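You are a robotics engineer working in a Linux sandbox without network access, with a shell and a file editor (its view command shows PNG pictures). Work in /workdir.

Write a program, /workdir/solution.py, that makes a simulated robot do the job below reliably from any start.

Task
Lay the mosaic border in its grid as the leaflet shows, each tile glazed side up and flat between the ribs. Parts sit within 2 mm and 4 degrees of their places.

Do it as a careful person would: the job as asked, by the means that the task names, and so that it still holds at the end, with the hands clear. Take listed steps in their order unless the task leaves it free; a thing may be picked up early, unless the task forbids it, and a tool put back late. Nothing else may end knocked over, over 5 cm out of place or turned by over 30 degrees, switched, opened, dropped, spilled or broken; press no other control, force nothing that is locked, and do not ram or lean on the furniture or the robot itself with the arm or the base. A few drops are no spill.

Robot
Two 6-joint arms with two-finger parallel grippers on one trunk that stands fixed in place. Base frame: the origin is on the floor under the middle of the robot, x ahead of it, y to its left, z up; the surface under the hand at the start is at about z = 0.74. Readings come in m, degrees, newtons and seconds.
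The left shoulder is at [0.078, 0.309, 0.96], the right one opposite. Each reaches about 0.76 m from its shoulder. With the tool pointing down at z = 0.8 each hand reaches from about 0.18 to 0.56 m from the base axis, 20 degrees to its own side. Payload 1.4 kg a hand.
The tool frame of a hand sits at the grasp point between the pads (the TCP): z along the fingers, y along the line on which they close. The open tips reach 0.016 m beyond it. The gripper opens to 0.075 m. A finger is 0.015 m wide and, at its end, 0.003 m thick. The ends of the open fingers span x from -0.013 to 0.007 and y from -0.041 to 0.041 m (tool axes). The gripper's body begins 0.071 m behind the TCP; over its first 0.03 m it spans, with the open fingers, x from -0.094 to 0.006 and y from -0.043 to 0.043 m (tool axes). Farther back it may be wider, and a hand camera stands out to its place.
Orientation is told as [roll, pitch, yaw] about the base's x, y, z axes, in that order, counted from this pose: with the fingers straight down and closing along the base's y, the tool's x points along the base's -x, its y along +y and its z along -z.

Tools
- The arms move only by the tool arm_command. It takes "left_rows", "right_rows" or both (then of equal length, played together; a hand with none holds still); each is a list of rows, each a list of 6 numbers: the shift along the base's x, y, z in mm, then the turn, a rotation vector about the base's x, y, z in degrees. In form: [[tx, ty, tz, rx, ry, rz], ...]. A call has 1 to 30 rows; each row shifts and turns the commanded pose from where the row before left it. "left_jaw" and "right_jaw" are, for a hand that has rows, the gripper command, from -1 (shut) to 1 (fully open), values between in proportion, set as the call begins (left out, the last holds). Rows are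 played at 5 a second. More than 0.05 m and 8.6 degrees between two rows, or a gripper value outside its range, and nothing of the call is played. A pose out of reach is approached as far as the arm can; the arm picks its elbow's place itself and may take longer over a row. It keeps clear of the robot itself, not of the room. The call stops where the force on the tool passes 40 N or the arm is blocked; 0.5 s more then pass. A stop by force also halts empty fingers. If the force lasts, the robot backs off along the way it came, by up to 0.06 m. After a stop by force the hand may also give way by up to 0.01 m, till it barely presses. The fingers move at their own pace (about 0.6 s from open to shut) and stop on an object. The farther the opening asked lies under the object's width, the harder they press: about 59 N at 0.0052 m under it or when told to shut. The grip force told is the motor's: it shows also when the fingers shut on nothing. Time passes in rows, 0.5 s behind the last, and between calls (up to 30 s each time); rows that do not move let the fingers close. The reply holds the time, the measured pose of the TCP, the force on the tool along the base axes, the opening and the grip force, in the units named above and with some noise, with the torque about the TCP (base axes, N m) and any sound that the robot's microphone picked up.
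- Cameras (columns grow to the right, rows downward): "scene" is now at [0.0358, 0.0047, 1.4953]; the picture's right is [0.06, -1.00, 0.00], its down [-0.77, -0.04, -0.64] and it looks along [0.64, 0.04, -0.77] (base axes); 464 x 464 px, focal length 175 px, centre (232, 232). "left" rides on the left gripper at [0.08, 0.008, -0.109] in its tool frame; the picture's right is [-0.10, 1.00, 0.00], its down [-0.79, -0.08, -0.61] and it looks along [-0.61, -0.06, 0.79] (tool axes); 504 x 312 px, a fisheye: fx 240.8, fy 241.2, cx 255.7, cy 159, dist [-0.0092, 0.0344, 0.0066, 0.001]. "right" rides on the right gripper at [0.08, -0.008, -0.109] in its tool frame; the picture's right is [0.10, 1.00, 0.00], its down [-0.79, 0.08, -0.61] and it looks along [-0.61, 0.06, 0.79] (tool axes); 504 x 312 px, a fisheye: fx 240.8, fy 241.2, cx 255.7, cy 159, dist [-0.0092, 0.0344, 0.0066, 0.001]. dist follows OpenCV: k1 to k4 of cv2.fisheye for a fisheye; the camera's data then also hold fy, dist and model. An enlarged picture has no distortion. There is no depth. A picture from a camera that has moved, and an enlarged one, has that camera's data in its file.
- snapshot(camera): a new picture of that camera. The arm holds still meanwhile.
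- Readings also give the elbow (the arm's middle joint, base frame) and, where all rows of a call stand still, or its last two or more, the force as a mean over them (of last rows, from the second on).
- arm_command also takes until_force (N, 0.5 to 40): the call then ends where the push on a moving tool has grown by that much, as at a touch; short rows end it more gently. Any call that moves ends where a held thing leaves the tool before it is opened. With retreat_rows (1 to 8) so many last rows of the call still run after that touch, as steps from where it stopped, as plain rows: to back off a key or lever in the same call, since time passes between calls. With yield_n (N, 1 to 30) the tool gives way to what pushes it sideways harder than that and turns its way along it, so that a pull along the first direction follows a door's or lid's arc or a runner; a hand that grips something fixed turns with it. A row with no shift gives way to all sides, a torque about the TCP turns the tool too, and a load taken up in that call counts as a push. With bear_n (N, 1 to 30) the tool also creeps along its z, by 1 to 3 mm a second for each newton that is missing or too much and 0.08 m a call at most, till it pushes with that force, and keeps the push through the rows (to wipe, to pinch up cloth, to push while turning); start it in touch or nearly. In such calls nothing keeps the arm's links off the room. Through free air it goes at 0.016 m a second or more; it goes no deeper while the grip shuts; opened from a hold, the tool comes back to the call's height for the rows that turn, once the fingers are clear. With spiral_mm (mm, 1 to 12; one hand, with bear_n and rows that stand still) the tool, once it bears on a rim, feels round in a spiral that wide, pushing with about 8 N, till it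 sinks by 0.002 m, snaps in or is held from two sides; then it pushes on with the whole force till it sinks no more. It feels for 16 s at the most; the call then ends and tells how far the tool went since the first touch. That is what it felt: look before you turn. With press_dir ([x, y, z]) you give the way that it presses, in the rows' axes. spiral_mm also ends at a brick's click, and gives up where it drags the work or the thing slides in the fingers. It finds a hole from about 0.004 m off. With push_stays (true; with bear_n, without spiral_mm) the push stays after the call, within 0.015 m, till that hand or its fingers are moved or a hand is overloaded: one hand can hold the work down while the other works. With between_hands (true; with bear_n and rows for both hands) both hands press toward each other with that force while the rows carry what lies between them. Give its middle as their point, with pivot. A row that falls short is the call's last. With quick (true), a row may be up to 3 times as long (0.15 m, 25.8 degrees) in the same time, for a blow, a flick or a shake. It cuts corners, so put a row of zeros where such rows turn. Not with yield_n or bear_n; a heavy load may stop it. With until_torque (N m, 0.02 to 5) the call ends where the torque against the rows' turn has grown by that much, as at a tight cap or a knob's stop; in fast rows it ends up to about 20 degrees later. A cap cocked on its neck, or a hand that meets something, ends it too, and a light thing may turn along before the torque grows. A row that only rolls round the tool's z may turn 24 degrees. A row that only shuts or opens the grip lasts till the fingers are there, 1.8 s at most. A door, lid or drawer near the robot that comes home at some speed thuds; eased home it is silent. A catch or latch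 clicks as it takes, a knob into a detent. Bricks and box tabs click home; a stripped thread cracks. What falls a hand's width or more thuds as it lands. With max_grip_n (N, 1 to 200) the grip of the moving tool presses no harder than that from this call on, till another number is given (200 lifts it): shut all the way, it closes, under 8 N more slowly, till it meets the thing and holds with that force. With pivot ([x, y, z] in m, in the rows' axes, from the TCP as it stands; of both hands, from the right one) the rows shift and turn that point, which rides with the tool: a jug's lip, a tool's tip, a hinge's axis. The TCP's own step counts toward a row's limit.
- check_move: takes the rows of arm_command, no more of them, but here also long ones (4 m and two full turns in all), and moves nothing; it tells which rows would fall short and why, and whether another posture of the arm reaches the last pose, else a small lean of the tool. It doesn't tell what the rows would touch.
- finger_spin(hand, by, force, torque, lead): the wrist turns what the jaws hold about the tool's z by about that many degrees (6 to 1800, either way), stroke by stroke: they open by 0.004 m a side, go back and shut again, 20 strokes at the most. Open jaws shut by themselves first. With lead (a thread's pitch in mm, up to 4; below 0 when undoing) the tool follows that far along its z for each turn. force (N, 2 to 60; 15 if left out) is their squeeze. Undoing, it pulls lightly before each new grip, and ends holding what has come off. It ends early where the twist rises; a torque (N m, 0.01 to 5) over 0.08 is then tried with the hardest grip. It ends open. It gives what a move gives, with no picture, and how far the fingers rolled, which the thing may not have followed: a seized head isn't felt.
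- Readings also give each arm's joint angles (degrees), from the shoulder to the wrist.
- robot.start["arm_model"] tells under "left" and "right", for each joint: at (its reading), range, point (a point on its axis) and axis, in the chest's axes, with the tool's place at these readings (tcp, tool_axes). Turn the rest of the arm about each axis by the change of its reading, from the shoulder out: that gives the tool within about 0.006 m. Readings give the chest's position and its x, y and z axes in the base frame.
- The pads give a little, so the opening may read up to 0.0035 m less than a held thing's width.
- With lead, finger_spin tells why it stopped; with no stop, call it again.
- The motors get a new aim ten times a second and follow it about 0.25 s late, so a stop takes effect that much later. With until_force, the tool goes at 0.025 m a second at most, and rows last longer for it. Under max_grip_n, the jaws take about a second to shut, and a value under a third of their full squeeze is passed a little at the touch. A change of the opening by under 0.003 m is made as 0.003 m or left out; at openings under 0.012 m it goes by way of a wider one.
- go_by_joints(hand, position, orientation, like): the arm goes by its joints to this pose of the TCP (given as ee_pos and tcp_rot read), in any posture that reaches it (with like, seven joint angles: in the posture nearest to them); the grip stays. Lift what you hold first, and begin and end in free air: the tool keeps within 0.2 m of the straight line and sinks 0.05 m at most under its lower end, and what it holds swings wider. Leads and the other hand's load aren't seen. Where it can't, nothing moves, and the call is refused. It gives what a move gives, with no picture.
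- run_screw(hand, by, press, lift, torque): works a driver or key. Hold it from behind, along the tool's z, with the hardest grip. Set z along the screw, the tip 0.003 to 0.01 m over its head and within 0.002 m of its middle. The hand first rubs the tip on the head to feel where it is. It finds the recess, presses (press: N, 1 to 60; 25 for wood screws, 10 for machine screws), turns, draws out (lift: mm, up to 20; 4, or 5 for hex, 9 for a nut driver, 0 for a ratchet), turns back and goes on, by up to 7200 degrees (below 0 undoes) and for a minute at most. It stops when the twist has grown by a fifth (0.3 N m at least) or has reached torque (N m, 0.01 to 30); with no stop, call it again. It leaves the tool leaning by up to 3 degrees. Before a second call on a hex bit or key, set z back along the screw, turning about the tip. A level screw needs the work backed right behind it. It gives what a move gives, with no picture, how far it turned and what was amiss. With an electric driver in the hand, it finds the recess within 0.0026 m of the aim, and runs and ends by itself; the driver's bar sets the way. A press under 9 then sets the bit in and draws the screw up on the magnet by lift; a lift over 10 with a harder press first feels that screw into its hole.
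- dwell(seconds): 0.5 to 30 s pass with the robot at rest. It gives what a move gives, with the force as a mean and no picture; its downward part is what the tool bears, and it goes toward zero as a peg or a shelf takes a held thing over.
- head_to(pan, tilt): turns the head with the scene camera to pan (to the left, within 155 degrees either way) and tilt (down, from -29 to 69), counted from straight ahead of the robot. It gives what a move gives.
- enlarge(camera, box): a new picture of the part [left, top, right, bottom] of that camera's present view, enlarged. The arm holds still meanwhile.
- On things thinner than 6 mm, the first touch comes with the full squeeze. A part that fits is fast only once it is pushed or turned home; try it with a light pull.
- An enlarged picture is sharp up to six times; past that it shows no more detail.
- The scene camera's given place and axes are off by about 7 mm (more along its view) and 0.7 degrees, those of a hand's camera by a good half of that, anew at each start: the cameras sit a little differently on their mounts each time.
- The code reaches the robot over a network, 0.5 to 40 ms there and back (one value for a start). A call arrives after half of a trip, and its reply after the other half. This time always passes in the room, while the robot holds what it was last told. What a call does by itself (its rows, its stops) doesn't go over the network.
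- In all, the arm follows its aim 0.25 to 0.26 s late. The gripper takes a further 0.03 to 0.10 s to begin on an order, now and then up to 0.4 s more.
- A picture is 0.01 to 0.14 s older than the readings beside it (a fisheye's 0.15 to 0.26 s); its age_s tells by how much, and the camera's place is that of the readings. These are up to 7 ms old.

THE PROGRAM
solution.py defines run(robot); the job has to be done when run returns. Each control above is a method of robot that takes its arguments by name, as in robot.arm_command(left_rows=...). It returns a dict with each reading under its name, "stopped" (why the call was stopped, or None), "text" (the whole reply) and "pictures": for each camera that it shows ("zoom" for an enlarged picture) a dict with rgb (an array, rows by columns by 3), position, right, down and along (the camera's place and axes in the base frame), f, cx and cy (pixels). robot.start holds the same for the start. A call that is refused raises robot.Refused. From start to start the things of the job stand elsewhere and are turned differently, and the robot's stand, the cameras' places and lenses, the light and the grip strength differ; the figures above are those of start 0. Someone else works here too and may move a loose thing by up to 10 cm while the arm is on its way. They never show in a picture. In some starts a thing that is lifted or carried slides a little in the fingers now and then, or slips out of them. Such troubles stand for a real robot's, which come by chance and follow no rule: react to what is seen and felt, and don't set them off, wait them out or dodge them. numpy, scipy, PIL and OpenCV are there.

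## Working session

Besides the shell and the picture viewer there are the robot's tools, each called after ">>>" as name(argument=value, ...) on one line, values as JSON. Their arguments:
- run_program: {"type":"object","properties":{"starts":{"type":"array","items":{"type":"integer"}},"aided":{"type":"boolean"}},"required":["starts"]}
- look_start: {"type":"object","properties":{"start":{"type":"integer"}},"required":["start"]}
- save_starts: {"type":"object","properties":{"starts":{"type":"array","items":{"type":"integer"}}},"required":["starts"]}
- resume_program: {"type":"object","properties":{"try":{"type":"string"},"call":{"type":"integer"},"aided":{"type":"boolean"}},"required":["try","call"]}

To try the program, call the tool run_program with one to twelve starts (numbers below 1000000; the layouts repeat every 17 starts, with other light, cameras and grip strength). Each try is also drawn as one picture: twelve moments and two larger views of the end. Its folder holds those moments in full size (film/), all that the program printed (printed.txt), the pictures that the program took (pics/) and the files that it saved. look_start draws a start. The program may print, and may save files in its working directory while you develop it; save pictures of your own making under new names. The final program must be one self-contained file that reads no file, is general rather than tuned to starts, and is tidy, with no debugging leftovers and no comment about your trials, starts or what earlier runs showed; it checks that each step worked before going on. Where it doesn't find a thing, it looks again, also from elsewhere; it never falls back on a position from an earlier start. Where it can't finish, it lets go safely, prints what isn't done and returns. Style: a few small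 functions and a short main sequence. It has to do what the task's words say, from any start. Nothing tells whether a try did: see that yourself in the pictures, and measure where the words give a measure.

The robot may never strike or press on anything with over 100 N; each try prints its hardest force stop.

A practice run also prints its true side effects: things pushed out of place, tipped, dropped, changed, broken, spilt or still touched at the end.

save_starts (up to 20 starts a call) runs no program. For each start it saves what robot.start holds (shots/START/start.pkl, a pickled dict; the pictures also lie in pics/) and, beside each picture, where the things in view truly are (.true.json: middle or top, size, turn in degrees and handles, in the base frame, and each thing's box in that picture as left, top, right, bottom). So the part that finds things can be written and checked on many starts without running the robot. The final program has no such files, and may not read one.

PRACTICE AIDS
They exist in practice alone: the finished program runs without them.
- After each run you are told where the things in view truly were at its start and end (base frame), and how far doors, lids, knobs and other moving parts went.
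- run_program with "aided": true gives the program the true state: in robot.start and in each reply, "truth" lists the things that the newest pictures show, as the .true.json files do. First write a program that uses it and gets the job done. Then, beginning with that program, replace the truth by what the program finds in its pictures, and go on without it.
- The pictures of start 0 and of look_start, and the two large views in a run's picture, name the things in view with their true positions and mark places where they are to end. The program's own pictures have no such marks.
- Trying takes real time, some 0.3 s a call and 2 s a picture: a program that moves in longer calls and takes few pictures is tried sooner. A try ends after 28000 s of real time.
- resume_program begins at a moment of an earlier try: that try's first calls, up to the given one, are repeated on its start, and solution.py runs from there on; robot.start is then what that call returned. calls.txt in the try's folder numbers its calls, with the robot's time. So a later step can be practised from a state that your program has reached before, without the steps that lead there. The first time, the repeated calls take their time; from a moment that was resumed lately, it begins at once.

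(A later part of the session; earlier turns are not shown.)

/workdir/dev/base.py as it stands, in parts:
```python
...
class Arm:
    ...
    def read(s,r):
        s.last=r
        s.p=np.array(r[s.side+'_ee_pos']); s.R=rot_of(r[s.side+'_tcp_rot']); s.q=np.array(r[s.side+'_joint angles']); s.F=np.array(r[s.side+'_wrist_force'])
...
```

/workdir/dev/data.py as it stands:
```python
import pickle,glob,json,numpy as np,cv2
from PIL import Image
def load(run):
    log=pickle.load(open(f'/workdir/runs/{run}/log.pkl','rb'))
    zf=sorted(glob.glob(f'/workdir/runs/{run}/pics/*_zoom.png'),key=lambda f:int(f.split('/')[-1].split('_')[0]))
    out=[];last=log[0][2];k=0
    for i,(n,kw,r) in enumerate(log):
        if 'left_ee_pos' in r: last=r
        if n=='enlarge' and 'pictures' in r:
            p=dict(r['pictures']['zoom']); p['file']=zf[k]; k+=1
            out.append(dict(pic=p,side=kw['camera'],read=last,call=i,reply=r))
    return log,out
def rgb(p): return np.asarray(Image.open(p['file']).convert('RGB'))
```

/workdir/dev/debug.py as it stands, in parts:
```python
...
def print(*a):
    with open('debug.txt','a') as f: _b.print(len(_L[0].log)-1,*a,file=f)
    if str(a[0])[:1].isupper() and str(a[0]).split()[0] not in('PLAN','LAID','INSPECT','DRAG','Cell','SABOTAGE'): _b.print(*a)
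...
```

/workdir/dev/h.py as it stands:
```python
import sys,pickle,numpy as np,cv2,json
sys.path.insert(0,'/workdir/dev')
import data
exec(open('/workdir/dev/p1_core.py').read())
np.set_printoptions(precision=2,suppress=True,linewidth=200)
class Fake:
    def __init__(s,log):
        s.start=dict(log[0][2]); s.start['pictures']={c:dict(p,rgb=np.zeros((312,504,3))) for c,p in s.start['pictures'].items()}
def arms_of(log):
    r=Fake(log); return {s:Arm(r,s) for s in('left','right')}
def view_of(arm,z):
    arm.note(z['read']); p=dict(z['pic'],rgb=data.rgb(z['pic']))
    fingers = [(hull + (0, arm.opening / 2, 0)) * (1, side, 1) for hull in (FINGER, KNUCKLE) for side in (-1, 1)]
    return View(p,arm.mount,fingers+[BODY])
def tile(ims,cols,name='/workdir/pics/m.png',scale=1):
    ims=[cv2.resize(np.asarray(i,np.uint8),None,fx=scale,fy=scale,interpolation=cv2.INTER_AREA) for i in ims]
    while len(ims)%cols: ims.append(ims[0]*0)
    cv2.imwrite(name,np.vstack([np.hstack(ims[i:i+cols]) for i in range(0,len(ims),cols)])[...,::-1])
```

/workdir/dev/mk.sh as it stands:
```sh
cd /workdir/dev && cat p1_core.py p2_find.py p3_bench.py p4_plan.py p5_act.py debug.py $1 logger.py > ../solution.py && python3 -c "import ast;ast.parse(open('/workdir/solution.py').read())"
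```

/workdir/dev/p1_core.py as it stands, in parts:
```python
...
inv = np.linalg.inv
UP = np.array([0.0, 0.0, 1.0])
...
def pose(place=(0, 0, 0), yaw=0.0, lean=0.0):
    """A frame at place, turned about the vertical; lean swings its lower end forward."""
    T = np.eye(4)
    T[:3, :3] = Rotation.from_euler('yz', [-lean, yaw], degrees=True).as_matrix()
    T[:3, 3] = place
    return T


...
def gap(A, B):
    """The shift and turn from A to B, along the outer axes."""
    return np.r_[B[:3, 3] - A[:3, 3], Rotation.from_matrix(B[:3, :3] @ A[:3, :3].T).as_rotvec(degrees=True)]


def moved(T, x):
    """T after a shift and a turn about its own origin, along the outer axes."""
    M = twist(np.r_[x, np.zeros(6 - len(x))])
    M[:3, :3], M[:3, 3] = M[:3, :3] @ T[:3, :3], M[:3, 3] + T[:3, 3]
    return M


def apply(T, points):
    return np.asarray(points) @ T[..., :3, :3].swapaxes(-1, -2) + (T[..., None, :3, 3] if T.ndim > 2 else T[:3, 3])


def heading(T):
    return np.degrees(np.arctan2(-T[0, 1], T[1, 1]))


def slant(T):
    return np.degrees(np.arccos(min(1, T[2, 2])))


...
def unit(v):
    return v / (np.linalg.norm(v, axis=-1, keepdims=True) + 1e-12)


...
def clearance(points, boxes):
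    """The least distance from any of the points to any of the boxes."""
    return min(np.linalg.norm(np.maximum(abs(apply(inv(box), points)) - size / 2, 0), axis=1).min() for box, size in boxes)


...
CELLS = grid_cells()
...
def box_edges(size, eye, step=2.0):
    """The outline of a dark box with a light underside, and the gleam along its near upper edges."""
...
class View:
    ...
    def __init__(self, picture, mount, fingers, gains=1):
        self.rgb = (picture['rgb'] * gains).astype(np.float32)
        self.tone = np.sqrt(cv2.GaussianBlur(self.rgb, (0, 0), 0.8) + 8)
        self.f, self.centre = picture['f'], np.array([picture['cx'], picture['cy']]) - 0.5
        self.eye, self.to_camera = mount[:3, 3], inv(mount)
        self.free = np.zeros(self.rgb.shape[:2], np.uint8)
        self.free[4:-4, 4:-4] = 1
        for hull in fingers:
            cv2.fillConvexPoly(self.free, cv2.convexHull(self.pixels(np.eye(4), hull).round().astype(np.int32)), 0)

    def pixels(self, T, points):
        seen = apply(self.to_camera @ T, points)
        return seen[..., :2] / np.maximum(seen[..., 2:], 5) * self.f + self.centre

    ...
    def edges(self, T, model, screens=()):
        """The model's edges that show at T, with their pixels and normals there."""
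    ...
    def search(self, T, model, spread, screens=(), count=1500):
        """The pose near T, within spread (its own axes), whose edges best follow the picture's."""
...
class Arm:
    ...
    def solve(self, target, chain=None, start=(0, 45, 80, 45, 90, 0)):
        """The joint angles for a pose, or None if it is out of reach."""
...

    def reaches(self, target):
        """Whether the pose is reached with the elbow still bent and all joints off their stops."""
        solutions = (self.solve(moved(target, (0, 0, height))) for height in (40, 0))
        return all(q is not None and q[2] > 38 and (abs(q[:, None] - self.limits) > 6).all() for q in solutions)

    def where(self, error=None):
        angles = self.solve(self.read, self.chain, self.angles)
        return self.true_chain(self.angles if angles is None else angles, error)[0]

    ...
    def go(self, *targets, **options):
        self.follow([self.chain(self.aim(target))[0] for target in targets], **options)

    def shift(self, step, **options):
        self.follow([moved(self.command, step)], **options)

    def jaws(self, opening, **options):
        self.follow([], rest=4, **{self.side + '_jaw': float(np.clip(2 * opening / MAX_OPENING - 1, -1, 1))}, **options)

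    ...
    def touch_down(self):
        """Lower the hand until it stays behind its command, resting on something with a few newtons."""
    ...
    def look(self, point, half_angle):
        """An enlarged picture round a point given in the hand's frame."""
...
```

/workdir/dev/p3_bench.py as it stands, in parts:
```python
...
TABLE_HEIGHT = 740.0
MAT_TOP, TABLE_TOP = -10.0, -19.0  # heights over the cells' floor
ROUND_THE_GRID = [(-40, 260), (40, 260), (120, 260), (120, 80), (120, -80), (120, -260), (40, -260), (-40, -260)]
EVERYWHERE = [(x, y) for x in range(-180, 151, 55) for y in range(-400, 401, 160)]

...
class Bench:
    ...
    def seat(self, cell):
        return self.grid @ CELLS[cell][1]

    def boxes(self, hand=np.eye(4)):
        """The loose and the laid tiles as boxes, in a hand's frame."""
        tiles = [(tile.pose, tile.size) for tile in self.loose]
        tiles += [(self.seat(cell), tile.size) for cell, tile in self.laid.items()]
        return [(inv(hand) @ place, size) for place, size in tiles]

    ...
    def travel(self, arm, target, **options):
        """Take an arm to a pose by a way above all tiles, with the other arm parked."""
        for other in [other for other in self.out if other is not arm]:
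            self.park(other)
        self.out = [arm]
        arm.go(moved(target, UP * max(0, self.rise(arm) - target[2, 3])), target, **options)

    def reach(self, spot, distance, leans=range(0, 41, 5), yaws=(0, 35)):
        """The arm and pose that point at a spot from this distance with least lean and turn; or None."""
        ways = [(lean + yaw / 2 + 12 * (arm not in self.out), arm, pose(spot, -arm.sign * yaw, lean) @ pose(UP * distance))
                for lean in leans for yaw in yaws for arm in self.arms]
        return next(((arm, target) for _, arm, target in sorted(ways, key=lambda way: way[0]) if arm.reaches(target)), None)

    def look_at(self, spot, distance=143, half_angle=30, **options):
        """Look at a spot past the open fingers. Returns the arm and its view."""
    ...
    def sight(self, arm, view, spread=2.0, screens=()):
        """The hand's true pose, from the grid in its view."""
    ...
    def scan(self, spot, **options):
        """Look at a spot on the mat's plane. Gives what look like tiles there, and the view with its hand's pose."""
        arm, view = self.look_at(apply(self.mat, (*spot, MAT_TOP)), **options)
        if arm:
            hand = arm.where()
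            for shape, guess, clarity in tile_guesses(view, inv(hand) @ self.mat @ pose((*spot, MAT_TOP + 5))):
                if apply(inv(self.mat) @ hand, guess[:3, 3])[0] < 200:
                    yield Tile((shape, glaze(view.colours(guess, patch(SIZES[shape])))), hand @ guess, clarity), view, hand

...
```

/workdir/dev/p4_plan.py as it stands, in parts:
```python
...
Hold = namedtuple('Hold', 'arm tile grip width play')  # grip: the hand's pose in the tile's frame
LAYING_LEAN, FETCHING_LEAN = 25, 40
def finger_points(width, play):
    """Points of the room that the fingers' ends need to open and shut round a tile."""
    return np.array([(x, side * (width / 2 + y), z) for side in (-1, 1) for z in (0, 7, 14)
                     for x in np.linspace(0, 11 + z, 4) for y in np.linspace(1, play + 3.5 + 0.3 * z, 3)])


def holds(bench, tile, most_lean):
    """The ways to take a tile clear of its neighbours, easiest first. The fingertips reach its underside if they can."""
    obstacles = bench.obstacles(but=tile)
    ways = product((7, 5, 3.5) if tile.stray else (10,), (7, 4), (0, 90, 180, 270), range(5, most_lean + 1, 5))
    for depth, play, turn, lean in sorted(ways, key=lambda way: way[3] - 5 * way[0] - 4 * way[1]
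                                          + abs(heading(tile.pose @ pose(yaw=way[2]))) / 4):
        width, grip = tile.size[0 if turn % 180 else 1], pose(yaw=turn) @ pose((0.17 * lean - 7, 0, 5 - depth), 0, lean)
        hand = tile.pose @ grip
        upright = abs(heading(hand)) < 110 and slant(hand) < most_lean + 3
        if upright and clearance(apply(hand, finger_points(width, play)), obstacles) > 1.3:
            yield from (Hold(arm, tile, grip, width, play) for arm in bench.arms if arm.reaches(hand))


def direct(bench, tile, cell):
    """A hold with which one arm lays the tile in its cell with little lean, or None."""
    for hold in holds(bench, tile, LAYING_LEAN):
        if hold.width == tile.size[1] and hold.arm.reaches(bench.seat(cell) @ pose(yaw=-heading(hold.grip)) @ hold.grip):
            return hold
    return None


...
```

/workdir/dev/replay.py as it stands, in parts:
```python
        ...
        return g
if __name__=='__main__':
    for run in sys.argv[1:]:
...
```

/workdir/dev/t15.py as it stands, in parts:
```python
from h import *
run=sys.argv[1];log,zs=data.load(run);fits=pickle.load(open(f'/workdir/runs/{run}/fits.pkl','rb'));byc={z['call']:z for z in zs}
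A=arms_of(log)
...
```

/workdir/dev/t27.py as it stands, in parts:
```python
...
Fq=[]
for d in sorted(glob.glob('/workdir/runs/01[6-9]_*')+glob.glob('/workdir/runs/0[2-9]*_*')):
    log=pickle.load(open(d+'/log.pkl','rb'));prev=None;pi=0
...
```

View /workdir/pics/m.png

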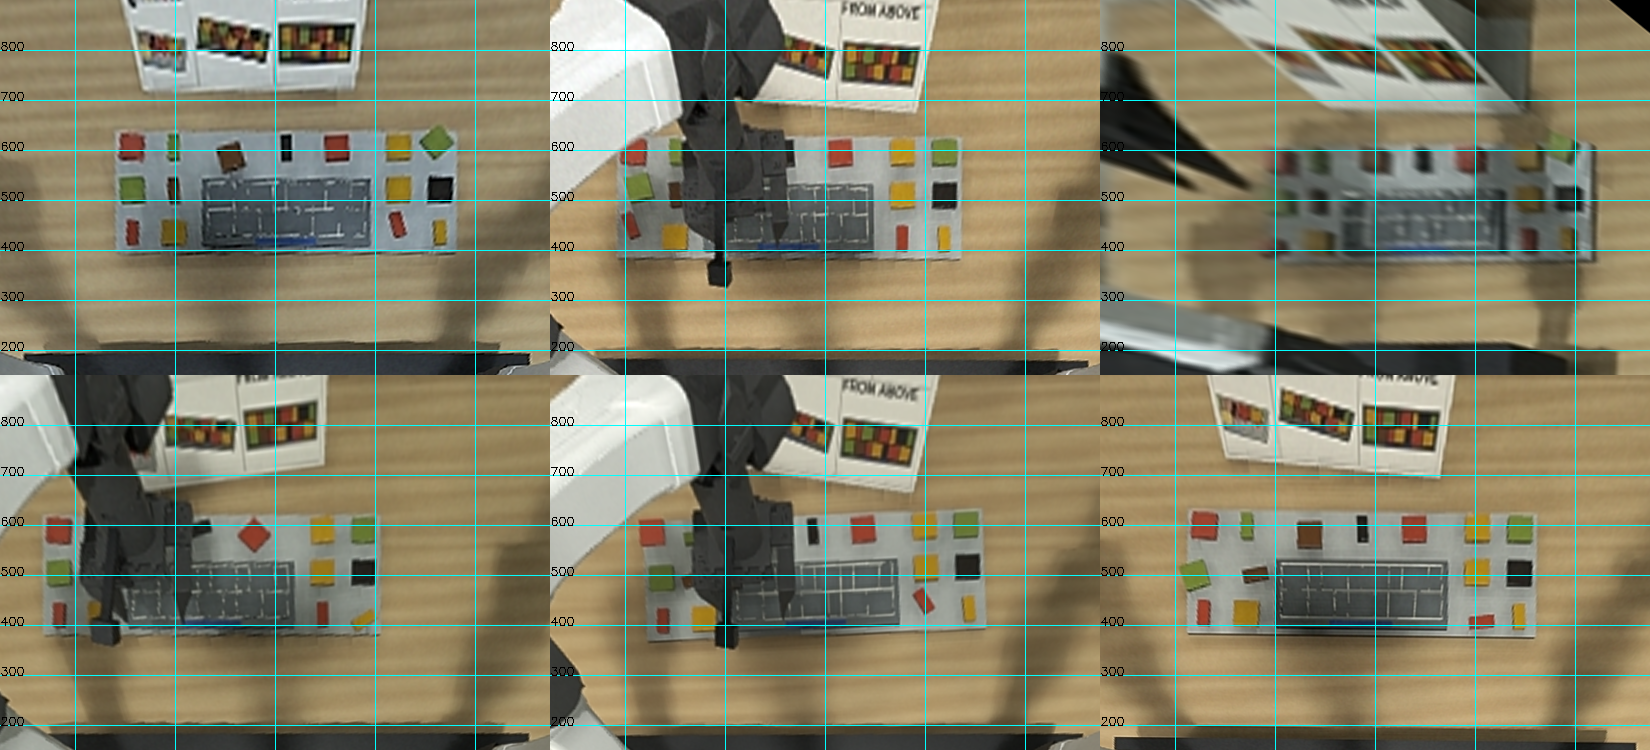

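```bash
cd /workdir/dev; python3 - <<'E'
s=open('p1_core.py').read()
s=s.replace('''    def reaches(self, target):
        """Whether the pose is reached with the elbow still bent and all joints off their stops."""
        solutions = (self.solve(moved(target, (0, 0, height))) for height in (40, 0))
        return all(q is not None and q[2] > 38 and''','''    def reaches(self, target, elbow=38):
        """Whether the pose is reached with the elbow still bent this far and all joints off their stops."""
        solutions = (self.solve(moved(target, (0, 0, height))) for height in (40, 0))
        return all(q is not None and q[2] > elbow and''')
open('p1_core.py','w').write(s)
s=open('p4_plan.py').read()
old=s[s.index("    ways = product("):s.index("def direct")]
new='''    ways = product((7, 5, 3.5) if tile.stray else (10,), (7, 4), (0, 90, 180, 270), range(5, most_lean + 1, 5), (50, 44, 38))
    for depth, play, turn, lean, elbow in sorted(ways, key=lambda way: way[3] - 5 * way[0] - 4 * way[1] - way[4]
                                                 + abs(heading(tile.pose @ pose(yaw=way[2]))) / 4):
        width, grip = tile.size[0 if turn % 180 else 1], pose(yaw=turn) @ pose((0.17 * lean - 7, 0, 5 - depth), 0, lean)
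        hand = tile.pose @ grip
        upright = abs(heading(hand)) < 110 and slant(hand) < most_lean + 3
        if upright and clearance(apply(hand, finger_points(width, play)), obstacles) > 1.3:
            yield from (Hold(arm, tile, grip, width, play) for arm in bench.arms if arm.reaches(hand, elbow))


'''
s=s.replace(old,new)
open('p4_plan.py','w').write(s)
s=open('p3_bench.py').read()
s=s.replace("guess[:3, 3])[0] < 200:","guess[:3, 3])[0] < MAT_BACK:")
s=s.replace("MAT_TOP, TABLE_TOP = -10.0, -19.0  # heights over the cells' floor\n","MAT_TOP, TABLE_TOP = -10.0, -19.0  # heights over the cells' floor\nMAT_BACK = 160.0  # behind this the leaflet stands, whose print must not be taken for tiles\n")
open('p3_bench.py','w').write(s)
E
cat t23.py; time python3 t23.py
```

```text
from h import *
import time,glob
DEBUG=0
for p in('p2_find','p3_bench','p4_plan'): exec(open(p+'.py').read())
COL={(589,304):'red',(589,222):'green',(505,304):'green',(505,222):'brown',(421,304):'red',(421,222):'yellow',(587,100):'brown',(587,0):'black',(587,-100):'red',(589,-222):'yellow',(589,-304):'green',(505,-222):'yellow',(505,-304):'black',(421,-222):'red',(421,-304):'yellow'}
NAME=dict(Y='yellow',R='red',G='green',B='brown',K='black');PAT=[(s,NAME[c]) for (s,_),c in zip(CELLS,'YRGBRYKGGBRYKRY')]
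class R: pass
for st in range(17):
    r=R();r.start=pickle.load(open(f'/workdir/shots/{st}/start.pkl','rb'));b=Bench(r)
    tr=json.load(open(f'/workdir/shots/{st}/pics/000_scene.true.json'));tr=tr if isinstance(tr,list) else tr['things']
    g=[t for t in tr if 'grid' in t['name']][0];b.grid=b.mat=G=pose((g['centre'][0]*1000+3.4,g['centre'][1]*1000,759),g['yaw']+90)
    for t in tr:
        if 'tile' in t['name']:
            P=pose(np.multiply(t['centre'],1000),t['yaw']+90);c=min(COL.items(),key=lambda kv:np.linalg.norm(np.subtract(kv[0],apply(inv(G),P[:3,3])[:2]+(463.4,0))))[1]
            b.loose.append(Tile((t['name'].split()[0],c),P))
    out=[];t0=time.time();n=len(b.loose)
    for cell,kind in enumerate(PAT):
        ts=sorted([t for t in b.loose if t.kind==kind],key=lambda t:apart(t.pose,G@CELLS[cell][1]))
        if not ts: out.append('?');continue
        p=next(filter(None,(direct(b,t,cell) for t in ts)),None);tag='';p=p and (p,None)
        if not p: p=next(filter(None,(by_way_of_table(b,t,cell) for t in ts)),None);tag='*'
        if not p: out.append('NONE');continue
        h=p[0];lean=round(np.degrees(np.arccos(h.grip[2,2])));out.append(f"{tag}{h.arm.side[0]}{lean}"+(f"y{heading(h.tile.pose@h.grip):.0f}" if abs(heading(h.tile.pose@h.grip))>30 else '')+(f'p{h.play:.0f}' if h.play<7 else '')+(f'@{p[1][1,3]:.0f}' if tag and abs(p[1][1,3])!=60 else ''))
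        b.loose.remove(h.tile);b.laid[cell]=h.tile
    print(st,n,round(G[1,3]),' '.join(out),round(time.time()-t0))
0 15 -20 l5 l5 l10 l15 r25 r5 r5 *l20 r25y40 l25 r5 r5 *r35 l25 r20 5
1 15 -20 l10 l5y-75 l10y-39 l15 r25 r5 r5 *l20 r25 l25 r5 r5 *r35 l25 r20 5
2 15 -20 l5 l5 l10 l15 r25 r5 r5 *l20 r25 l25 r5y-33 r5 *r30 l25 r20 5
3 15 80 l5 l5 l5 l5 l20 r20 r10 l25 *r20 l20 *r5 r20 l25 *r35 r25 8
4 15 124 l5 l5 l5 l5 l25 r25 r20 l25y31 *r20 l20 *r5y-44 *r10 l25 *l35 r25 10
5 15 -20 l5 l5y-60 l10 l15 r25 r5y90 r5 *l20 r25 l25 r5 r5 *r30 l25 r20 5
6 15 30 l5 l5 l5 l10y-79 r25 r10 r5 *l20 *r20 l20 r15y-84 r10 *l35 l20 r20 6
7 15 -15 l5 l5 l10 l15 r25y58 r5 r5 *l20 *r15 l25 r5 r5 *r35 l25 r15 6
8 15 -70 l5 l10y-72 l20 l25 r20 r5 r5 *l25 r25 *l35 r5 r5 r25 *l20 r20 6
9 15 80 l5 l5 l5 l5 l25 r20 r10 l25 *r20 l20 *r5y37 r20 l25 *r35 r25y43 7
10 15 -20 l5 l5 l10 l15y-54 r25 r5 r5 *l30y-47 r25 l25 r5 r5 *r35 l25 r20 4
11 15 130 l5 l5 l5 l5 l25 r25y-58 r20 l20 *r20 l20 l25 *r10 *l25 *l30y-44 r25 9
12 15 -70 l5 l10 l20 l25 r25 r5 r5 *l25 r15 l25 r5 r5 r25 *l20 r20 5
13 15 30 l5 l5 l5 l10 r25 r10 r5p4 *l20 *r20 l25 r15 r10 *l35 l20 r20 5
14 15 80 l5 l5 l5 l5y-54 l25 r20 r10 l25 *r25 l20 *r5 r20 l25 *l40 r25 8
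15 15 -70 l5 l10 l20 l25 r20 r5y-73 r5 *l25 r20 *l30 r5 r5 *r30y32 *l20 r20 6
16 15 24 l5 l5 l5 l10y-71 r25 r10 r5 *l15 *r20 l25 r15y32 r10 *l40 l20 r25 6
real	1m45.595s
user	1m45.118s
sys	0m0.073s
```

```bash
cd /workdir/dev; cat > sab1.py <<'E'
_set_in=set_in;_k=[0]
_OFF=[(2.2,0,0),(0,2.2,0),(-2.2,0,0),(0,-2.2,0),(1.8,1.8,0),(-2,0,0),(0,-2.5,0),(2.5,0,0),(-1.8,-1.8,0),(0,2,0),(2,0,0),(0,0,4),(0,-2,0),(-2.5,0,0),(0,2.2,0)]
def set_in(bench,arm,cell):
    global RELEASE
    o=_OFF[(_k[0]+3*(bench.mat[1,3]>50))%15];_k[0]+=1
    RELEASE=pose((o[0],o[1],11),o[2]);print('SABOTAGE',cell,o)
    _set_in(bench,arm,cell)
E
bash mk.sh sab1.py
```

```text
(no output)
```

>>> run_program(starts=[3,10], aided=true)

```text
start 3: the program ran to its end; ended at 1114 s after 683 calls; force stops 0; side effects: none; picture: runs/019_start3/film.png
truly, at the start (base frame, m): mosaic grid middle [0.46, 0.08, 0.756], turned -90.0 degrees; square mosaic tile middle [0.505, -0.142, 0.754], turned -89.0 degrees; narrow mosaic tile middle [0.445, 0.389, 0.754], turned -69.0 degrees; square mosaic tile middle [0.589, -0.224, 0.754], turned -91.0 degrees; narrow mosaic tile middle [0.505, 0.302, 0.754], turned -86.0 degrees; square mosaic tile middle [0.587, -0.02, 0.754], turned -87.0 degrees; narrow mosaic tile middle [0.421, -0.224, 0.754], turned -87.0 degrees; square mosaic tile middle [0.505, -0.224, 0.754], turned -91.0 degrees; narrow mosaic tile middle [0.589, 0.302, 0.754], turned -90.0 degrees; square mosaic tile middle [0.518, 0.373, 0.754], turned 105.0 degrees; square mosaic tile middle [0.587, 0.18, 0.754], turned -94.0 degrees; narrow mosaic tile middle [0.421, -0.142, 0.754], turned -90.0 degrees; square mosaic tile middle [0.421, 0.302, 0.754], turned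 -92.0 degrees; narrow mosaic tile middle [0.587, 0.08, 0.754], turned -87.0 degrees; square mosaic tile middle [0.589, 0.384, 0.754], turned -93.0 degrees; square mosaic tile middle [0.589, -0.142, 0.754], turned -89.0 degrees
truly, at the end (base frame, m): mosaic grid middle [0.46, 0.08, 0.756], turned -90.0 degrees; square mosaic tile middle [0.438, 0.08, 0.764], turned -90.0 degrees; narrow mosaic tile middle [0.488, 0.169, 0.764], turned -90.0 degrees; square mosaic tile middle [0.438, 0.207, 0.764], turned -90.0 degrees; narrow mosaic tile middle [0.489, 0.093, 0.764], turned -90.0 degrees; square mosaic tile middle [0.438, 0.003, 0.764], turned -90.0 degrees; narrow mosaic tile middle [0.489, 0.017, 0.764], turned -90.0 degrees; square mosaic tile middle [0.488, -0.022, 0.764], turned -90.0 degrees; narrow mosaic tile middle [0.489, -0.06, 0.764], turned -89.0 degrees; square mosaic tile middle [0.489, 0.131, 0.764], turned 90.0 degrees; square mosaic tile middle [0.438, 0.156, 0.764], turned -90.0 degrees; narrow mosaic tile middle [0.435, 0.119, 0.766], turned -91.0 degrees; square mosaic tile middle [0.489, 0.208, 0.764], turned -90.0 degrees; narrow mosaic tile middle [0.437, 0.042, 0.764], turned -90.0 degrees; square mosaic tile middle [0.489, 0.055, 0.764], turned -90.0 degrees; square mosaic tile middle [0.437, -0.047, 0.764], turned -90.0 degrees
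LEAFLET True
TILES 15 Counter()
The border is laid.

start 10: the program ran to its end; ended at 1150 s after 710 calls; force stops 0; side effects: none; picture: runs/019_start10/film.png
truly, at the start (base frame, m): mosaic grid middle [0.46, -0.02, 0.756], turned -90.0 degrees; square mosaic tile middle [0.505, -0.242, 0.754], turned -89.0 degrees; narrow mosaic tile middle [0.421, 0.284, 0.754], turned -92.0 degrees; square mosaic tile middle [0.589, -0.324, 0.754], turned -91.0 degrees; narrow mosaic tile middle [0.523, 0.192, 0.754], turned -144.0 degrees; square mosaic tile middle [0.587, -0.12, 0.754], turned -87.0 degrees; narrow mosaic tile middle [0.438, -0.309, 0.754], turned 98.0 degrees; square mosaic tile middle [0.505, -0.324, 0.754], turned -91.0 degrees; narrow mosaic tile middle [0.609, 0.203, 0.754], turned -47.0 degrees; square mosaic tile middle [0.505, 0.284, 0.754], turned -89.0 degrees; square mosaic tile middle [0.587, 0.08, 0.754], turned -94.0 degrees; narrow mosaic tile middle [0.421, -0.242, 0.754], turned -90.0 degrees; square mosaic tile middle [0.421, 0.202, 0.754], turned -92.0 degrees; narrow mosaic tile middle [0.587, -0.02, 0.754], turned -87.0 degrees; square mosaic tile middle [0.589, 0.284, 0.754], turned -93.0 degrees; square mosaic tile middle [0.589, -0.242, 0.754], turned -89.0 degrees
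truly, at the end (base frame, m): mosaic grid middle [0.46, -0.02, 0.756], turned -90.0 degrees; square mosaic tile middle [0.438, -0.02, 0.764], turned -90.0 degrees; narrow mosaic tile middle [0.489, 0.07, 0.764], turned -90.0 degrees; square mosaic tile middle [0.438, 0.108, 0.764], turned -90.0 degrees; narrow mosaic tile middle [0.489, -0.007, 0.764], turned -90.0 degrees; square mosaic tile middle [0.489, -0.046, 0.764], turned -90.0 degrees; narrow mosaic tile middle [0.487, -0.083, 0.766], turned 89.0 degrees; square mosaic tile middle [0.489, -0.122, 0.764], turned -90.0 degrees; narrow mosaic tile middle [0.489, -0.16, 0.764], turned -90.0 degrees; square mosaic tile middle [0.489, 0.031, 0.764], turned -90.0 degrees; square mosaic tile middle [0.437, 0.057, 0.764], turned -90.0 degrees; narrow mosaic tile middle [0.438, 0.018, 0.764], turned -90.0 degrees; square mosaic tile middle [0.488, 0.107, 0.764], turned -90.0 degrees; narrow mosaic tile middle [0.435, -0.058, 0.766], turned -90.0 degrees; square mosaic tile middle [0.438, -0.096, 0.764], turned -90.0 degrees; square mosaic tile middle [0.437, -0.147, 0.764], turned -89.0 degrees
LEAFLET True
TILES 15 Counter()
The border is laid.
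```

```bash
cd /workdir; for r in 019_start3 019_start10; do echo $r; grep -E "^[0-9]+ (SABO|LAID|INSPECT|DRAG|Cell)" runs/$r/debug.txt | sed 's/SABOTAGE/S/;s/.truth., //' | cut -c1-140; done
```

```text
019_start3
60 S 0 (0, -2.2, 0)
73 LAID 0 [-0.29  0.34  0.64 -0.16 -0.22 -0.07] 0.75 ([0.489, 0.208, 0.764], -90.0, 0)
83 S 1 (1.8, 1.8, 0)
94 LAID 1 [ 1.53 -0.09  1.69 -0.03 -7.68 -0.3 ] 0.66 ([0.489, 0.169, 0.764], -90.0, 0)
103 DRAG [-7.66  0.58  0.  ] [-2.3  -0.94 -5.41]
107 LAID 1 [-0.64 -0.26  0.78 -1.16  0.77 -1.04] 0.54 ([0.488, 0.169, 0.764], -90.0, 0)
117 S 2 (-2, 0, 0)
128 LAID 2 [-2.16 -0.    2.02 -0.9   5.92 -0.45] 0.69 ([0.486, 0.131, 0.766], 90.0, 6)
136 DRAG [ 5.93 -0.05  0.  ] [-0.53  0.76 -2.59]
140 LAID 2 [-1.64  0.06  2.32 -0.42  5.4  -0.1 ] 0.78 ([0.487, 0.131, 0.766], 90.0, 6)
148 DRAG [ 6.09 -0.31  0.  ] [-0.23  0.94 -2.78]
152 LAID 2 [-1.53  0.06  2.51 -0.22  5.48  0.04] 0.8 ([0.487, 0.131, 0.766], 90.0, 6)
160 DRAG [ 6.9  -0.47  0.  ] [-0.94  1.11 -2.64]
164 LAID 2 [-0.93 -0.1   1.71  0.15  0.41  0.02] 0.9 ([0.489, 0.131, 0.764], 90.0, 0)
174 S 3 (0, -2.5, 0)
189 LAID 3 [-0.06 -1.27  0.87 -1.25  1.46 -0.5 ] 0.7 ([0.488, 0.091, 0.766], -90.0, 13)
199 S 4 (2.5, 0, 0)
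214 LAID 4 [-1.59  0.09  1.74  0.2   0.31  0.12] 0.87 ([0.488, 0.055, 0.764], -90.0, 0)
225 S 5 (-1.8, -1.8, 0)
242 LAID 5 [ 1.31 -1.24  0.63 -0.22 -2.65 -0.4 ] 0.61 ([0.486, 0.014, 0.768], -90.0, 0)
252 S 6 (0, 2, 0)
271 LAID 6 [ 0.48  2.02  1.32  4.98 -0.85  0.09] 0.84 ([0.488, -0.02, 0.766], -89.0, 6)
278 DRAG [-3.05 -5.28  0.  ] [-0.73 -2.15 -0.86]
282 LAID 6 [ 0.24  1.85  1.39  5.   -1.08  0.05] 0.89 ([0.488, -0.02, 0.766], -89.0, 6)
289 DRAG [-3.34 -6.03  0.  ] [-1.09 -1.56 -0.88]
293 LAID 6 [ 0.19  1.62  1.47  4.98 -0.98 -0.03] 0.84 ([0.488, -0.02, 0.766], -89.0, 6)
301 DRAG [-3.89 -6.6   0.  ] [-1.97 -2.43 -3.73]
305 LAID 6 [-1.8  -0.71  1.8   0.51  0.55  0.31] 0.87 ([0.488, -0.022, 0.764], -90.0, 0)
334 S 7 (2, 0, 0)
345 LAID 7 [-1.02 -0.12  1.4   0.61  0.11  0.58] 0.81 ([0.488, -0.06, 0.764], -89.0, 0)
372 S 8 (0, 0, 4)
385 LAID 8 [-1.26  0.01  3.08 -0.03  1.11 -0.07] 0.81 ([0.437, 0.207, 0.764], -90.0, 0)
397 S 9 (0, -2, 0)
408 LAID 9 [ 0.61 -1.64  2.75 -1.55 -4.87  0.25] 0.79 ([0.437, 0.155, 0.766], -90.0, 6)
416 DRAG [-5.89  3.63  0.  ] [-4.4   0.95 -3.28]
420 LAID 9 [-0.74 -1.48  2.56 -1.12 -0.95 -0.39] 0.74 ([0.437, 0.155, 0.766], -90.0, 6)
431 S 10 (-2.5, 0, 0)
452 LAID 10 [-1.44  0.51 -0.64 -0.4   2.69 -0.46] 0.59 ([0.435, 0.118, 0.766], -90.0, 6)
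463 S 11 (0, 2.2, 0)
467 Cell 12: the tile slid in the fingers
484 S 11 (2.2, 0, 0)
495 LAID 11 [-0.68 -0.07  1.27  0.23 -0.71  0.12] 0.86 ([0.438, 0.08, 0.764], -90.0, 0)
526 S 12 (0, 2.2, 0)
537 LAID 12 [ 1.42 -0.66  0.83  0.61 -3.98  0.57] 0.54 ([0.437, 0.043, 0.766], -90.0, 12)
544 DRAG [-5.91  1.45  0.  ] [-6.71  0.   -0.21]
548 LAID 12 [-0.73 -0.4   2.21 -0.22 -0.29  0.53] 0.7 ([0.437, 0.043, 0.766], -90.0, 12)
577 S 13 (-2.2, 0, 0)
594 LAID 13 [-2.18 -0.12  1.91 -0.23  4.55  0.07] 0.75 ([0.435, 0.004, 0.766], -90.0, 6)
602 DRAG [5.6  0.02 0.  ] [-3.26  1.83 -1.14]
606 LAID 13 [-1.63 -0.12  2.01 -1.    4.52 -0.38] 0.76 ([0.436, 0.003, 0.766], -90.0, 6)
614 DRAG [5.97 0.48 0.  ] [-3.33  2.07 -1.18]
618 LAID 13 [-0.91 -0.14  1.99 -0.68  4.14 -0.41] 0.69 ([0.436, 0.003, 0.766], -90.0, 6)
627 DRAG [6.11 0.91 0.  ] [-3.17  2.15 -3.63]
631 LAID 13 [-0.19 -0.25  0.92  0.06 -0.73 -0.1 ] 0.88 ([0.438, 0.003, 0.764], -90.0, 0)
642 S 14 (0, -2.2, 0)
653 LAID 14 [ 0.08 -1.21  2.02 -3.88 -1.13 -0.26] 0.75 ([0.438, -0.049, 0.766], -91.0, 6)
662 DRAG [-3.08  4.3   0.  ] [-1.19  0.97 -2.87]
666 LAID 14 [-0.33 -0.98  2.52 -4.05 -1.25 -0.2 ] 0.8 ([0.437, -0.049, 0.766], -91.0, 6)
676 DRAG [-3.58  4.88  0.  ] [-1.61  0.7  -5.33]
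680 LAID 14 [-0.55  0.41  0.94  0.38 -0.7   0.21] 0.88 ([0.437, -0.047, 0.764], -90.0, 0)
019_start10
55 Cell 1: a tile is not where it was
62 INSPECT ('square', 'yellow') [455.98 181.88 753.16   0.16  -0.25  -2.83] [0.68, 0.79, 0.5, 0.46] False ([0.449, 0.189, 0.754], -92.0, 0)
72 S 0 (2.2, 0, 0)
85 LAID 0 [-0.73 -0.33  0.74 -0.18 -0.2  -0.08] 0.92 ([0.488, 0.107, 0.764], -90.0, 0)
95 S 1 (0, 2.2, 0)
112 LAID 1 [-0.61  0.54  1.66 -0.3   0.21  0.01] 0.85 ([0.489, 0.07, 0.764], -90.0, 0)
122 S 2 (-2.2, 0, 0)
145 LAID 2 [-0.   -0.4   3.01 -0.86 -1.82 -0.68] 0.7 ([0.487, 0.031, 0.766], -89.0, 6)
156 S 3 (0, -2.2, 0)
175 LAID 3 [ 0.15 -0.4   1.43 -1.28 -0.18 -0.98] 0.61 ([0.489, -0.008, 0.766], -91.0, 13)
186 S 4 (1.8, 1.8, 0)
203 LAID 4 [-1.02 -0.24  1.51  0.1   0.19  0.17] 0.92 ([0.489, -0.045, 0.764], -90.0, 0)
213 S 5 (-2, 0, 0)
228 LAID 5 [ 1.    0.62  0.94 -0.09 -1.68 -1.86] 0.61 ([0.486, -0.083, 0.766], 90.0, 6)
238 S 6 (0, -2.5, 0)
252 Cell 7: the tile slid in the fingers
268 S 6 (2.5, 0, 0)
287 LAID 6 [ 2.31 -0.47  2.06  0.08 -5.3  -0.07] 0.85 ([0.491, -0.122, 0.766], -90.0, 6)
294 DRAG [-7.9   0.87  0.  ] [-2.66  2.18 -3.09]
298 LAID 6 [-0.83 -0.51  1.24  0.22  0.65  0.12] 0.89 ([0.488, -0.122, 0.764], -90.0, 0)
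331 S 7 (-1.8, -1.8, 0)
350 LAID 7 [ 3.5  -0.03  1.46  0.16 -2.62 -0.08] 0.59 ([0.487, -0.161, 0.766], -89.0, 6)
357 DRAG [-8.01  0.15  0.  ] [-3.2   1.78 -3.26]
361 LAID 7 [-1.39 -0.19  0.72  0.66 -0.75  0.3 ] 0.58 ([0.484, -0.161, 0.766], -88.0, 6)
371 S 8 (0, 2, 0)
385 LAID 8 [-1.31  0.44  3.88 -0.2   0.52 -0.13] 0.86 ([0.438, 0.107, 0.764], -90.0, 0)
394 DRAG [-2.77 -2.34  0.  ] [-1.44  1.32 -6.28]
398 LAID 8 [-1.56  0.27  4.22 -0.24  1.12 -0.12] 0.87 ([0.438, 0.107, 0.764], -90.0, 0)
407 DRAG [-2.96 -3.14  0.  ] [-1.12  1.33 -6.51]
411 LAID 8 [-1.61  0.28  4.3  -0.11  1.11 -0.03] 0.9 ([0.438, 0.107, 0.764], -90.0, 0)
421 DRAG [-3.32 -4.17  0.  ] [-2.37  1.95 -7.05]
425 LAID 8 [-1.51 -0.83  3.93 -0.31  0.91 -0.16] 0.85 ([0.438, 0.107, 0.764], -90.0, 0)
434 DRAG [-1.3   6.77  0.  ] [-0.18  4.95 -6.46]
434 Cell 9: a tile does not go into its cell
442 INSPECT ('square', 'green') [442.33 101.9  768.69  -0.29   2.26  -0.93] [0.59, 0.79, 0.82, 0.81] True ([0.437, 0.108, 0.764], -90.0, 0)
444 LAID 8 [-1.41  0.22  3.4   0.26  0.78  0.24] 0.8 ([0.437, 0.108, 0.764], -90.0, 0)
456 S 9 (2, 0, 0)
479 LAID 9 [ 1.3   0.26  3.06 -0.25 -5.14  0.34] 0.74 ([0.439, 0.057, 0.766], -90.0, 6)
487 DRAG [-7.38 -0.24  0.  ] [-4.68  2.53 -4.89]
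491 LAID 9 [-1.25  0.23  2.66  0.15  0.35  0.09] 0.78 ([0.437, 0.057, 0.764], -90.0, 0)
502 S 10 (0, 0, 4)
525 LAID 10 [-0.08 -0.36  1.12  0.88 -0.17  2.28] 0.46 ([0.437, 0.019, 0.766], -87.0, 12)
533 DRAG [-3.25  1.5   0.  ] [-3.59  0.83 -1.38]
537 LAID 10 [-0.08  2.41  0.28  0.15 -1.21  0.04] 0.54 ([0.437, 0.018, 0.764], -90.0, 0)
543 DRAG [-1.23 -6.35  0.  ] [-2.36 -1.95 -1.74]
547 LAID 10 [-0.07  2.44  0.33 -0.32 -1.18 -0.16] 0.54 ([0.437, 0.018, 0.764], -90.0, 0)
554 DRAG [-1.49 -7.29  0.  ] [-1.98 -2.39 -2.58]
558 LAID 10 [ 0.19  2.52  0.32 -0.26 -1.13 -0.22] 0.57 ([0.437, 0.018, 0.764], -90.0, 0)
565 DRAG [-2.43 -8.22  0.  ] [-1.81 -4.11 -2.47]
565 Cell 11: a tile does not go into its cell
573 INSPECT ('narrow', 'red') [439.15  11.2  771.67  -0.22  -0.29  -0.97] [0.57, 0.56, 0.65, 0.8] True ([0.438, 0.018, 0.764], -90.0, 0)
575 LAID 10 [ 0.33 -0.06  0.22 -0.06 -1.13 -0.12] 0.61 ([0.438, 0.018, 0.764], -90.0, 0)
584 S 11 (0, -2, 0)
597 LAID 11 [-0.1   0.39  1.37  0.47 -0.85  0.35] 0.87 ([0.438, -0.02, 0.764], -90.0, 0)
622 S 12 (-2.5, 0, 0)
643 LAID 12 [-0.92  0.14  0.51  0.14  0.71  0.19] 0.89 ([0.435, -0.058, 0.766], -90.0, 6)
655 S 13 (0, 2.2, 0)
674 LAID 13 [-0.31 -0.53  1.69 -0.13 -0.52 -0.09] 0.85 ([0.438, -0.097, 0.764], -90.0, 0)
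686 S 14 (2.2, 0, 0)
707 LAID 14 [ 0.04  0.22  0.23  0.2  -1.22  0.59] 0.88 ([0.437, -0.147, 0.764], -89.0, 0)
```

```bash
cd /workdir/dev; cat > t29.py <<'E'
from h import *
import glob,re
def lies(pattern):
    for d in sorted(glob.glob('/workdir/runs/'+pattern)):
        run=d.split('/')[-1];log,zs=data.load(run);fits=pickle.load(open(d+'/fits.pkl','rb'));byc={z['call']:z for z in zs};arms=arms_of(log)
        for l in open(d+'/debug.txt'):
            w=l.split()
            if w[1]!='LAID': continue
            c=int(w[0]);fs=[f for f in fits if f['call']==c];tf=[f for f in fs if f['size'] is not None];gf=max([f for f in fs if f['size'] is None],key=lambda f:f['share'])
            m=re.search(r"truth', \[(.*)\], (.*), (.*)\)",l);tr=eval('['+m[1]+']');tilt=float(m[3])
            a=arms[byc[c]['side']];a.mount=inv(tf[0]['to_camera'])
            yield dict(run=run,call=c,cell=int(w[2]),arm=a,z=byc[c],seat=tf[0]['prior'],size=tf[0]['size'],screens=tf[0]['screens'],grid=gf['T'],best=max(tf,key=lambda f:f['share']),truth=tr,tilt=tilt,on=tr[2]>0.7645)
def crop(r,poses=(),sc=2,half=85):
    v=view_of(r['arm'],r['z']);u=v.pixels(r['seat'],(0,0,3)).round().astype(int)
    im=cv2.getRectSubPix((255*(v.rgb/255)**.7).astype(np.uint8),(2*half+1,2*half+1),tuple(u.astype(float)));im=cv2.resize(im,None,fx=sc,fy=sc,interpolation=cv2.INTER_CUBIC)
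    for P,col in poses:
        for p in v.edges(P,lambda e:box_edges(r['size'],e),r['screens'])[1]:
            x,y=((p-u+half+.5)*sc-.5).round().astype(int)
            if 0<=x<im.shape[1] and 0<=y<im.shape[0]: im[y,x]=col
    cv2.putText(im,f"{r['call']} c{r['cell']} tilt{r['tilt']:.0f} on{r['on']:d}",(3,12),0,.45,(0,255,255));return im
if __name__=='__main__':
    want={'019_start3':(189,242,420,452,548,94),'019_start10':(145,175,228,361,643,385,537,525,112)}
    tile([crop(r,[(r['best']['T'],(0,255,255))]) for r in lies('019_*') if r['call'] in want[r['run']]],5)
E
python3 t29.py
```

```text
(no output)
```

View /workdir/pics/m.png

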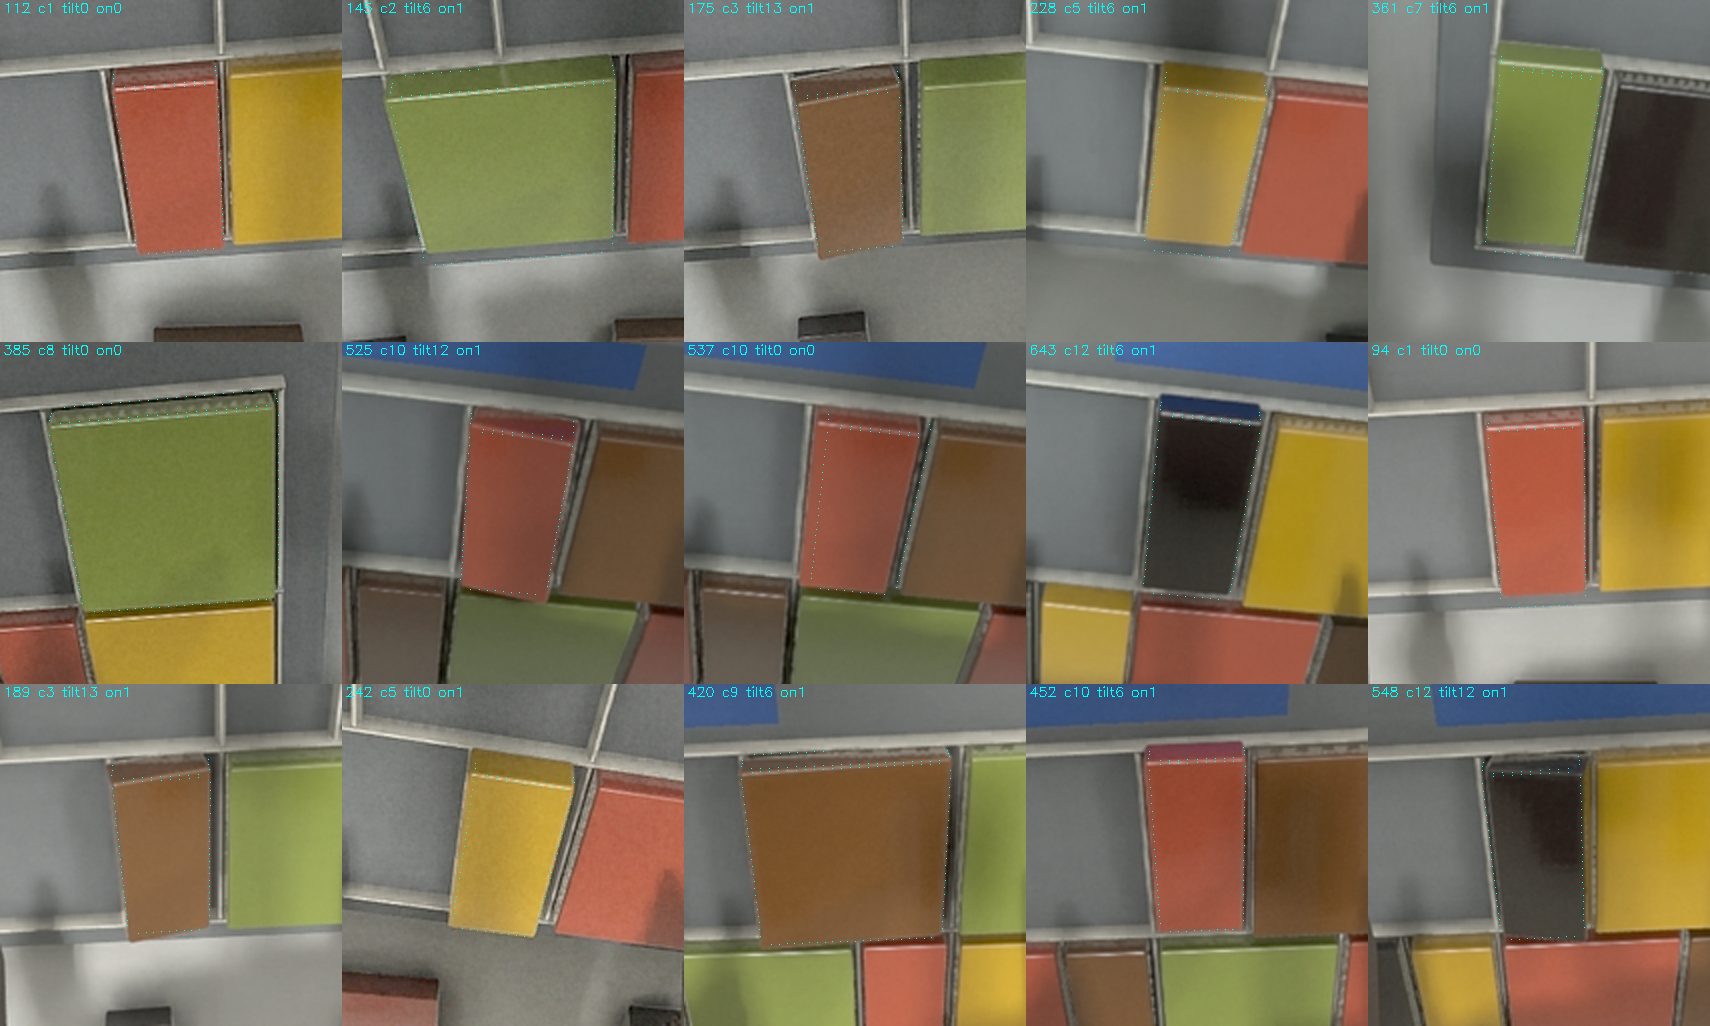

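```bash
cd /workdir/dev; cat > sab2.py <<'E'
_set_in=set_in;_k=[0];_rng=np.random.default_rng(5);_notes=[]
def set_in(bench,arm,cell):
    global RELEASE
    if not _k[0]: _rng.random(int(abs(bench.mat[1,3])))
    _k[0]+=1;a=np.radians(45*_rng.integers(8));r=_rng.uniform(2.1,2.8)
    o=(r*np.cos(a),r*np.sin(a),_rng.normal()*1.2)
    RELEASE=pose((o[0],o[1],11),o[2]);print('SABOTAGE',cell,np.round(o,1))
    _set_in(bench,arm,cell)
def _truth(bench,cell):
    tr=_L[0].log[-1][2]['truth'];g=[q for q in tr if 'grid' in q['name']][0]
    G=pose((g['centre'][0]*1000,g['centre'][1]*1000,759),g['yaw']+90)@pose((3.4,0,0));S=G@CELLS[cell][1]
    q=min([q for q in tr if 'tile' in q['name']],key=lambda q:np.linalg.norm(np.multiply(q['centre'],1000)-S[:3,3]))
    return apply(inv(S),np.multiply(q['centre'],1000)),q,g['centre']
def drag(bench, top, step):
    arm, target = bench.reach(top, 0, range(5, FETCHING_LEAN + 1, 5), (0, 25, 50))
    bench.travel(arm, moved(target, 25 * UP))
    arm.jaws(0)
    arm.go(moved(target, 7 * UP), speed=6, rest=2)
    arm.touch_down()
    start=arm.read;out=[]
    for _ in range(6):
        arm.shift(3*unit(step), speed=1.5, rest=2);out.append(gap(start,arm.read)[:3].round(1).tolist())
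        if gap(start,arm.read)[:3]@unit(step)>np.linalg.norm(step): break
    print('DRAG', step, gap(target,start)[:3]*0+gap(target, arm.where())[:3],out)
def ease_in(bench, tile, cell):
    bench.loose.remove(tile)
    for attempt in range(4):
        spot=apply(bench.seat(cell),5*UP)
        for leans in ([30],[40]) if attempt==0 else ([35],):
            arm,view=bench.look_at(spot,35,leans=leans)
            if arm is None: print('LAID unreachable',cell,leans);continue
            c=len(_L[0].log)-1;believed=arm.where()
            try: hand=bench.sight(arm,view,3,[(inv(believed)@bench.seat(cell),tile.size)])
            except Trouble: hand=None;bench.grid_moved=False
            arm.look(apply(inv(believed if hand is None else hand),spot),13)
            off,q,g=_truth(bench,cell)
            _notes.append(dict(call=c,cell=cell,side=arm.side,mount=arm.mount,gains=arm.gains,hand=hand,believed=believed,grid=bench.grid,size=tile.size,kind=tile.kind,boxes=bench.boxes(),off=off,truth=q,lean=leans[0]))
            _pk.dump(_notes,open('notes.pkl','wb'))
            print('LAID',cell,leans,off,q['yaw'],q['tilt'],g)
        if off[2]<0.7: break
        d=off[:2]*(abs(off[:2])>0.55*abs(off[:2]).max())
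        drag(bench,apply(bench.seat(cell),7*UP),-4*unit(np.r_[d,0]))
    bench.laid[cell]=tile
E
bash mk.sh sab2.py
```

```text
(no output)
```

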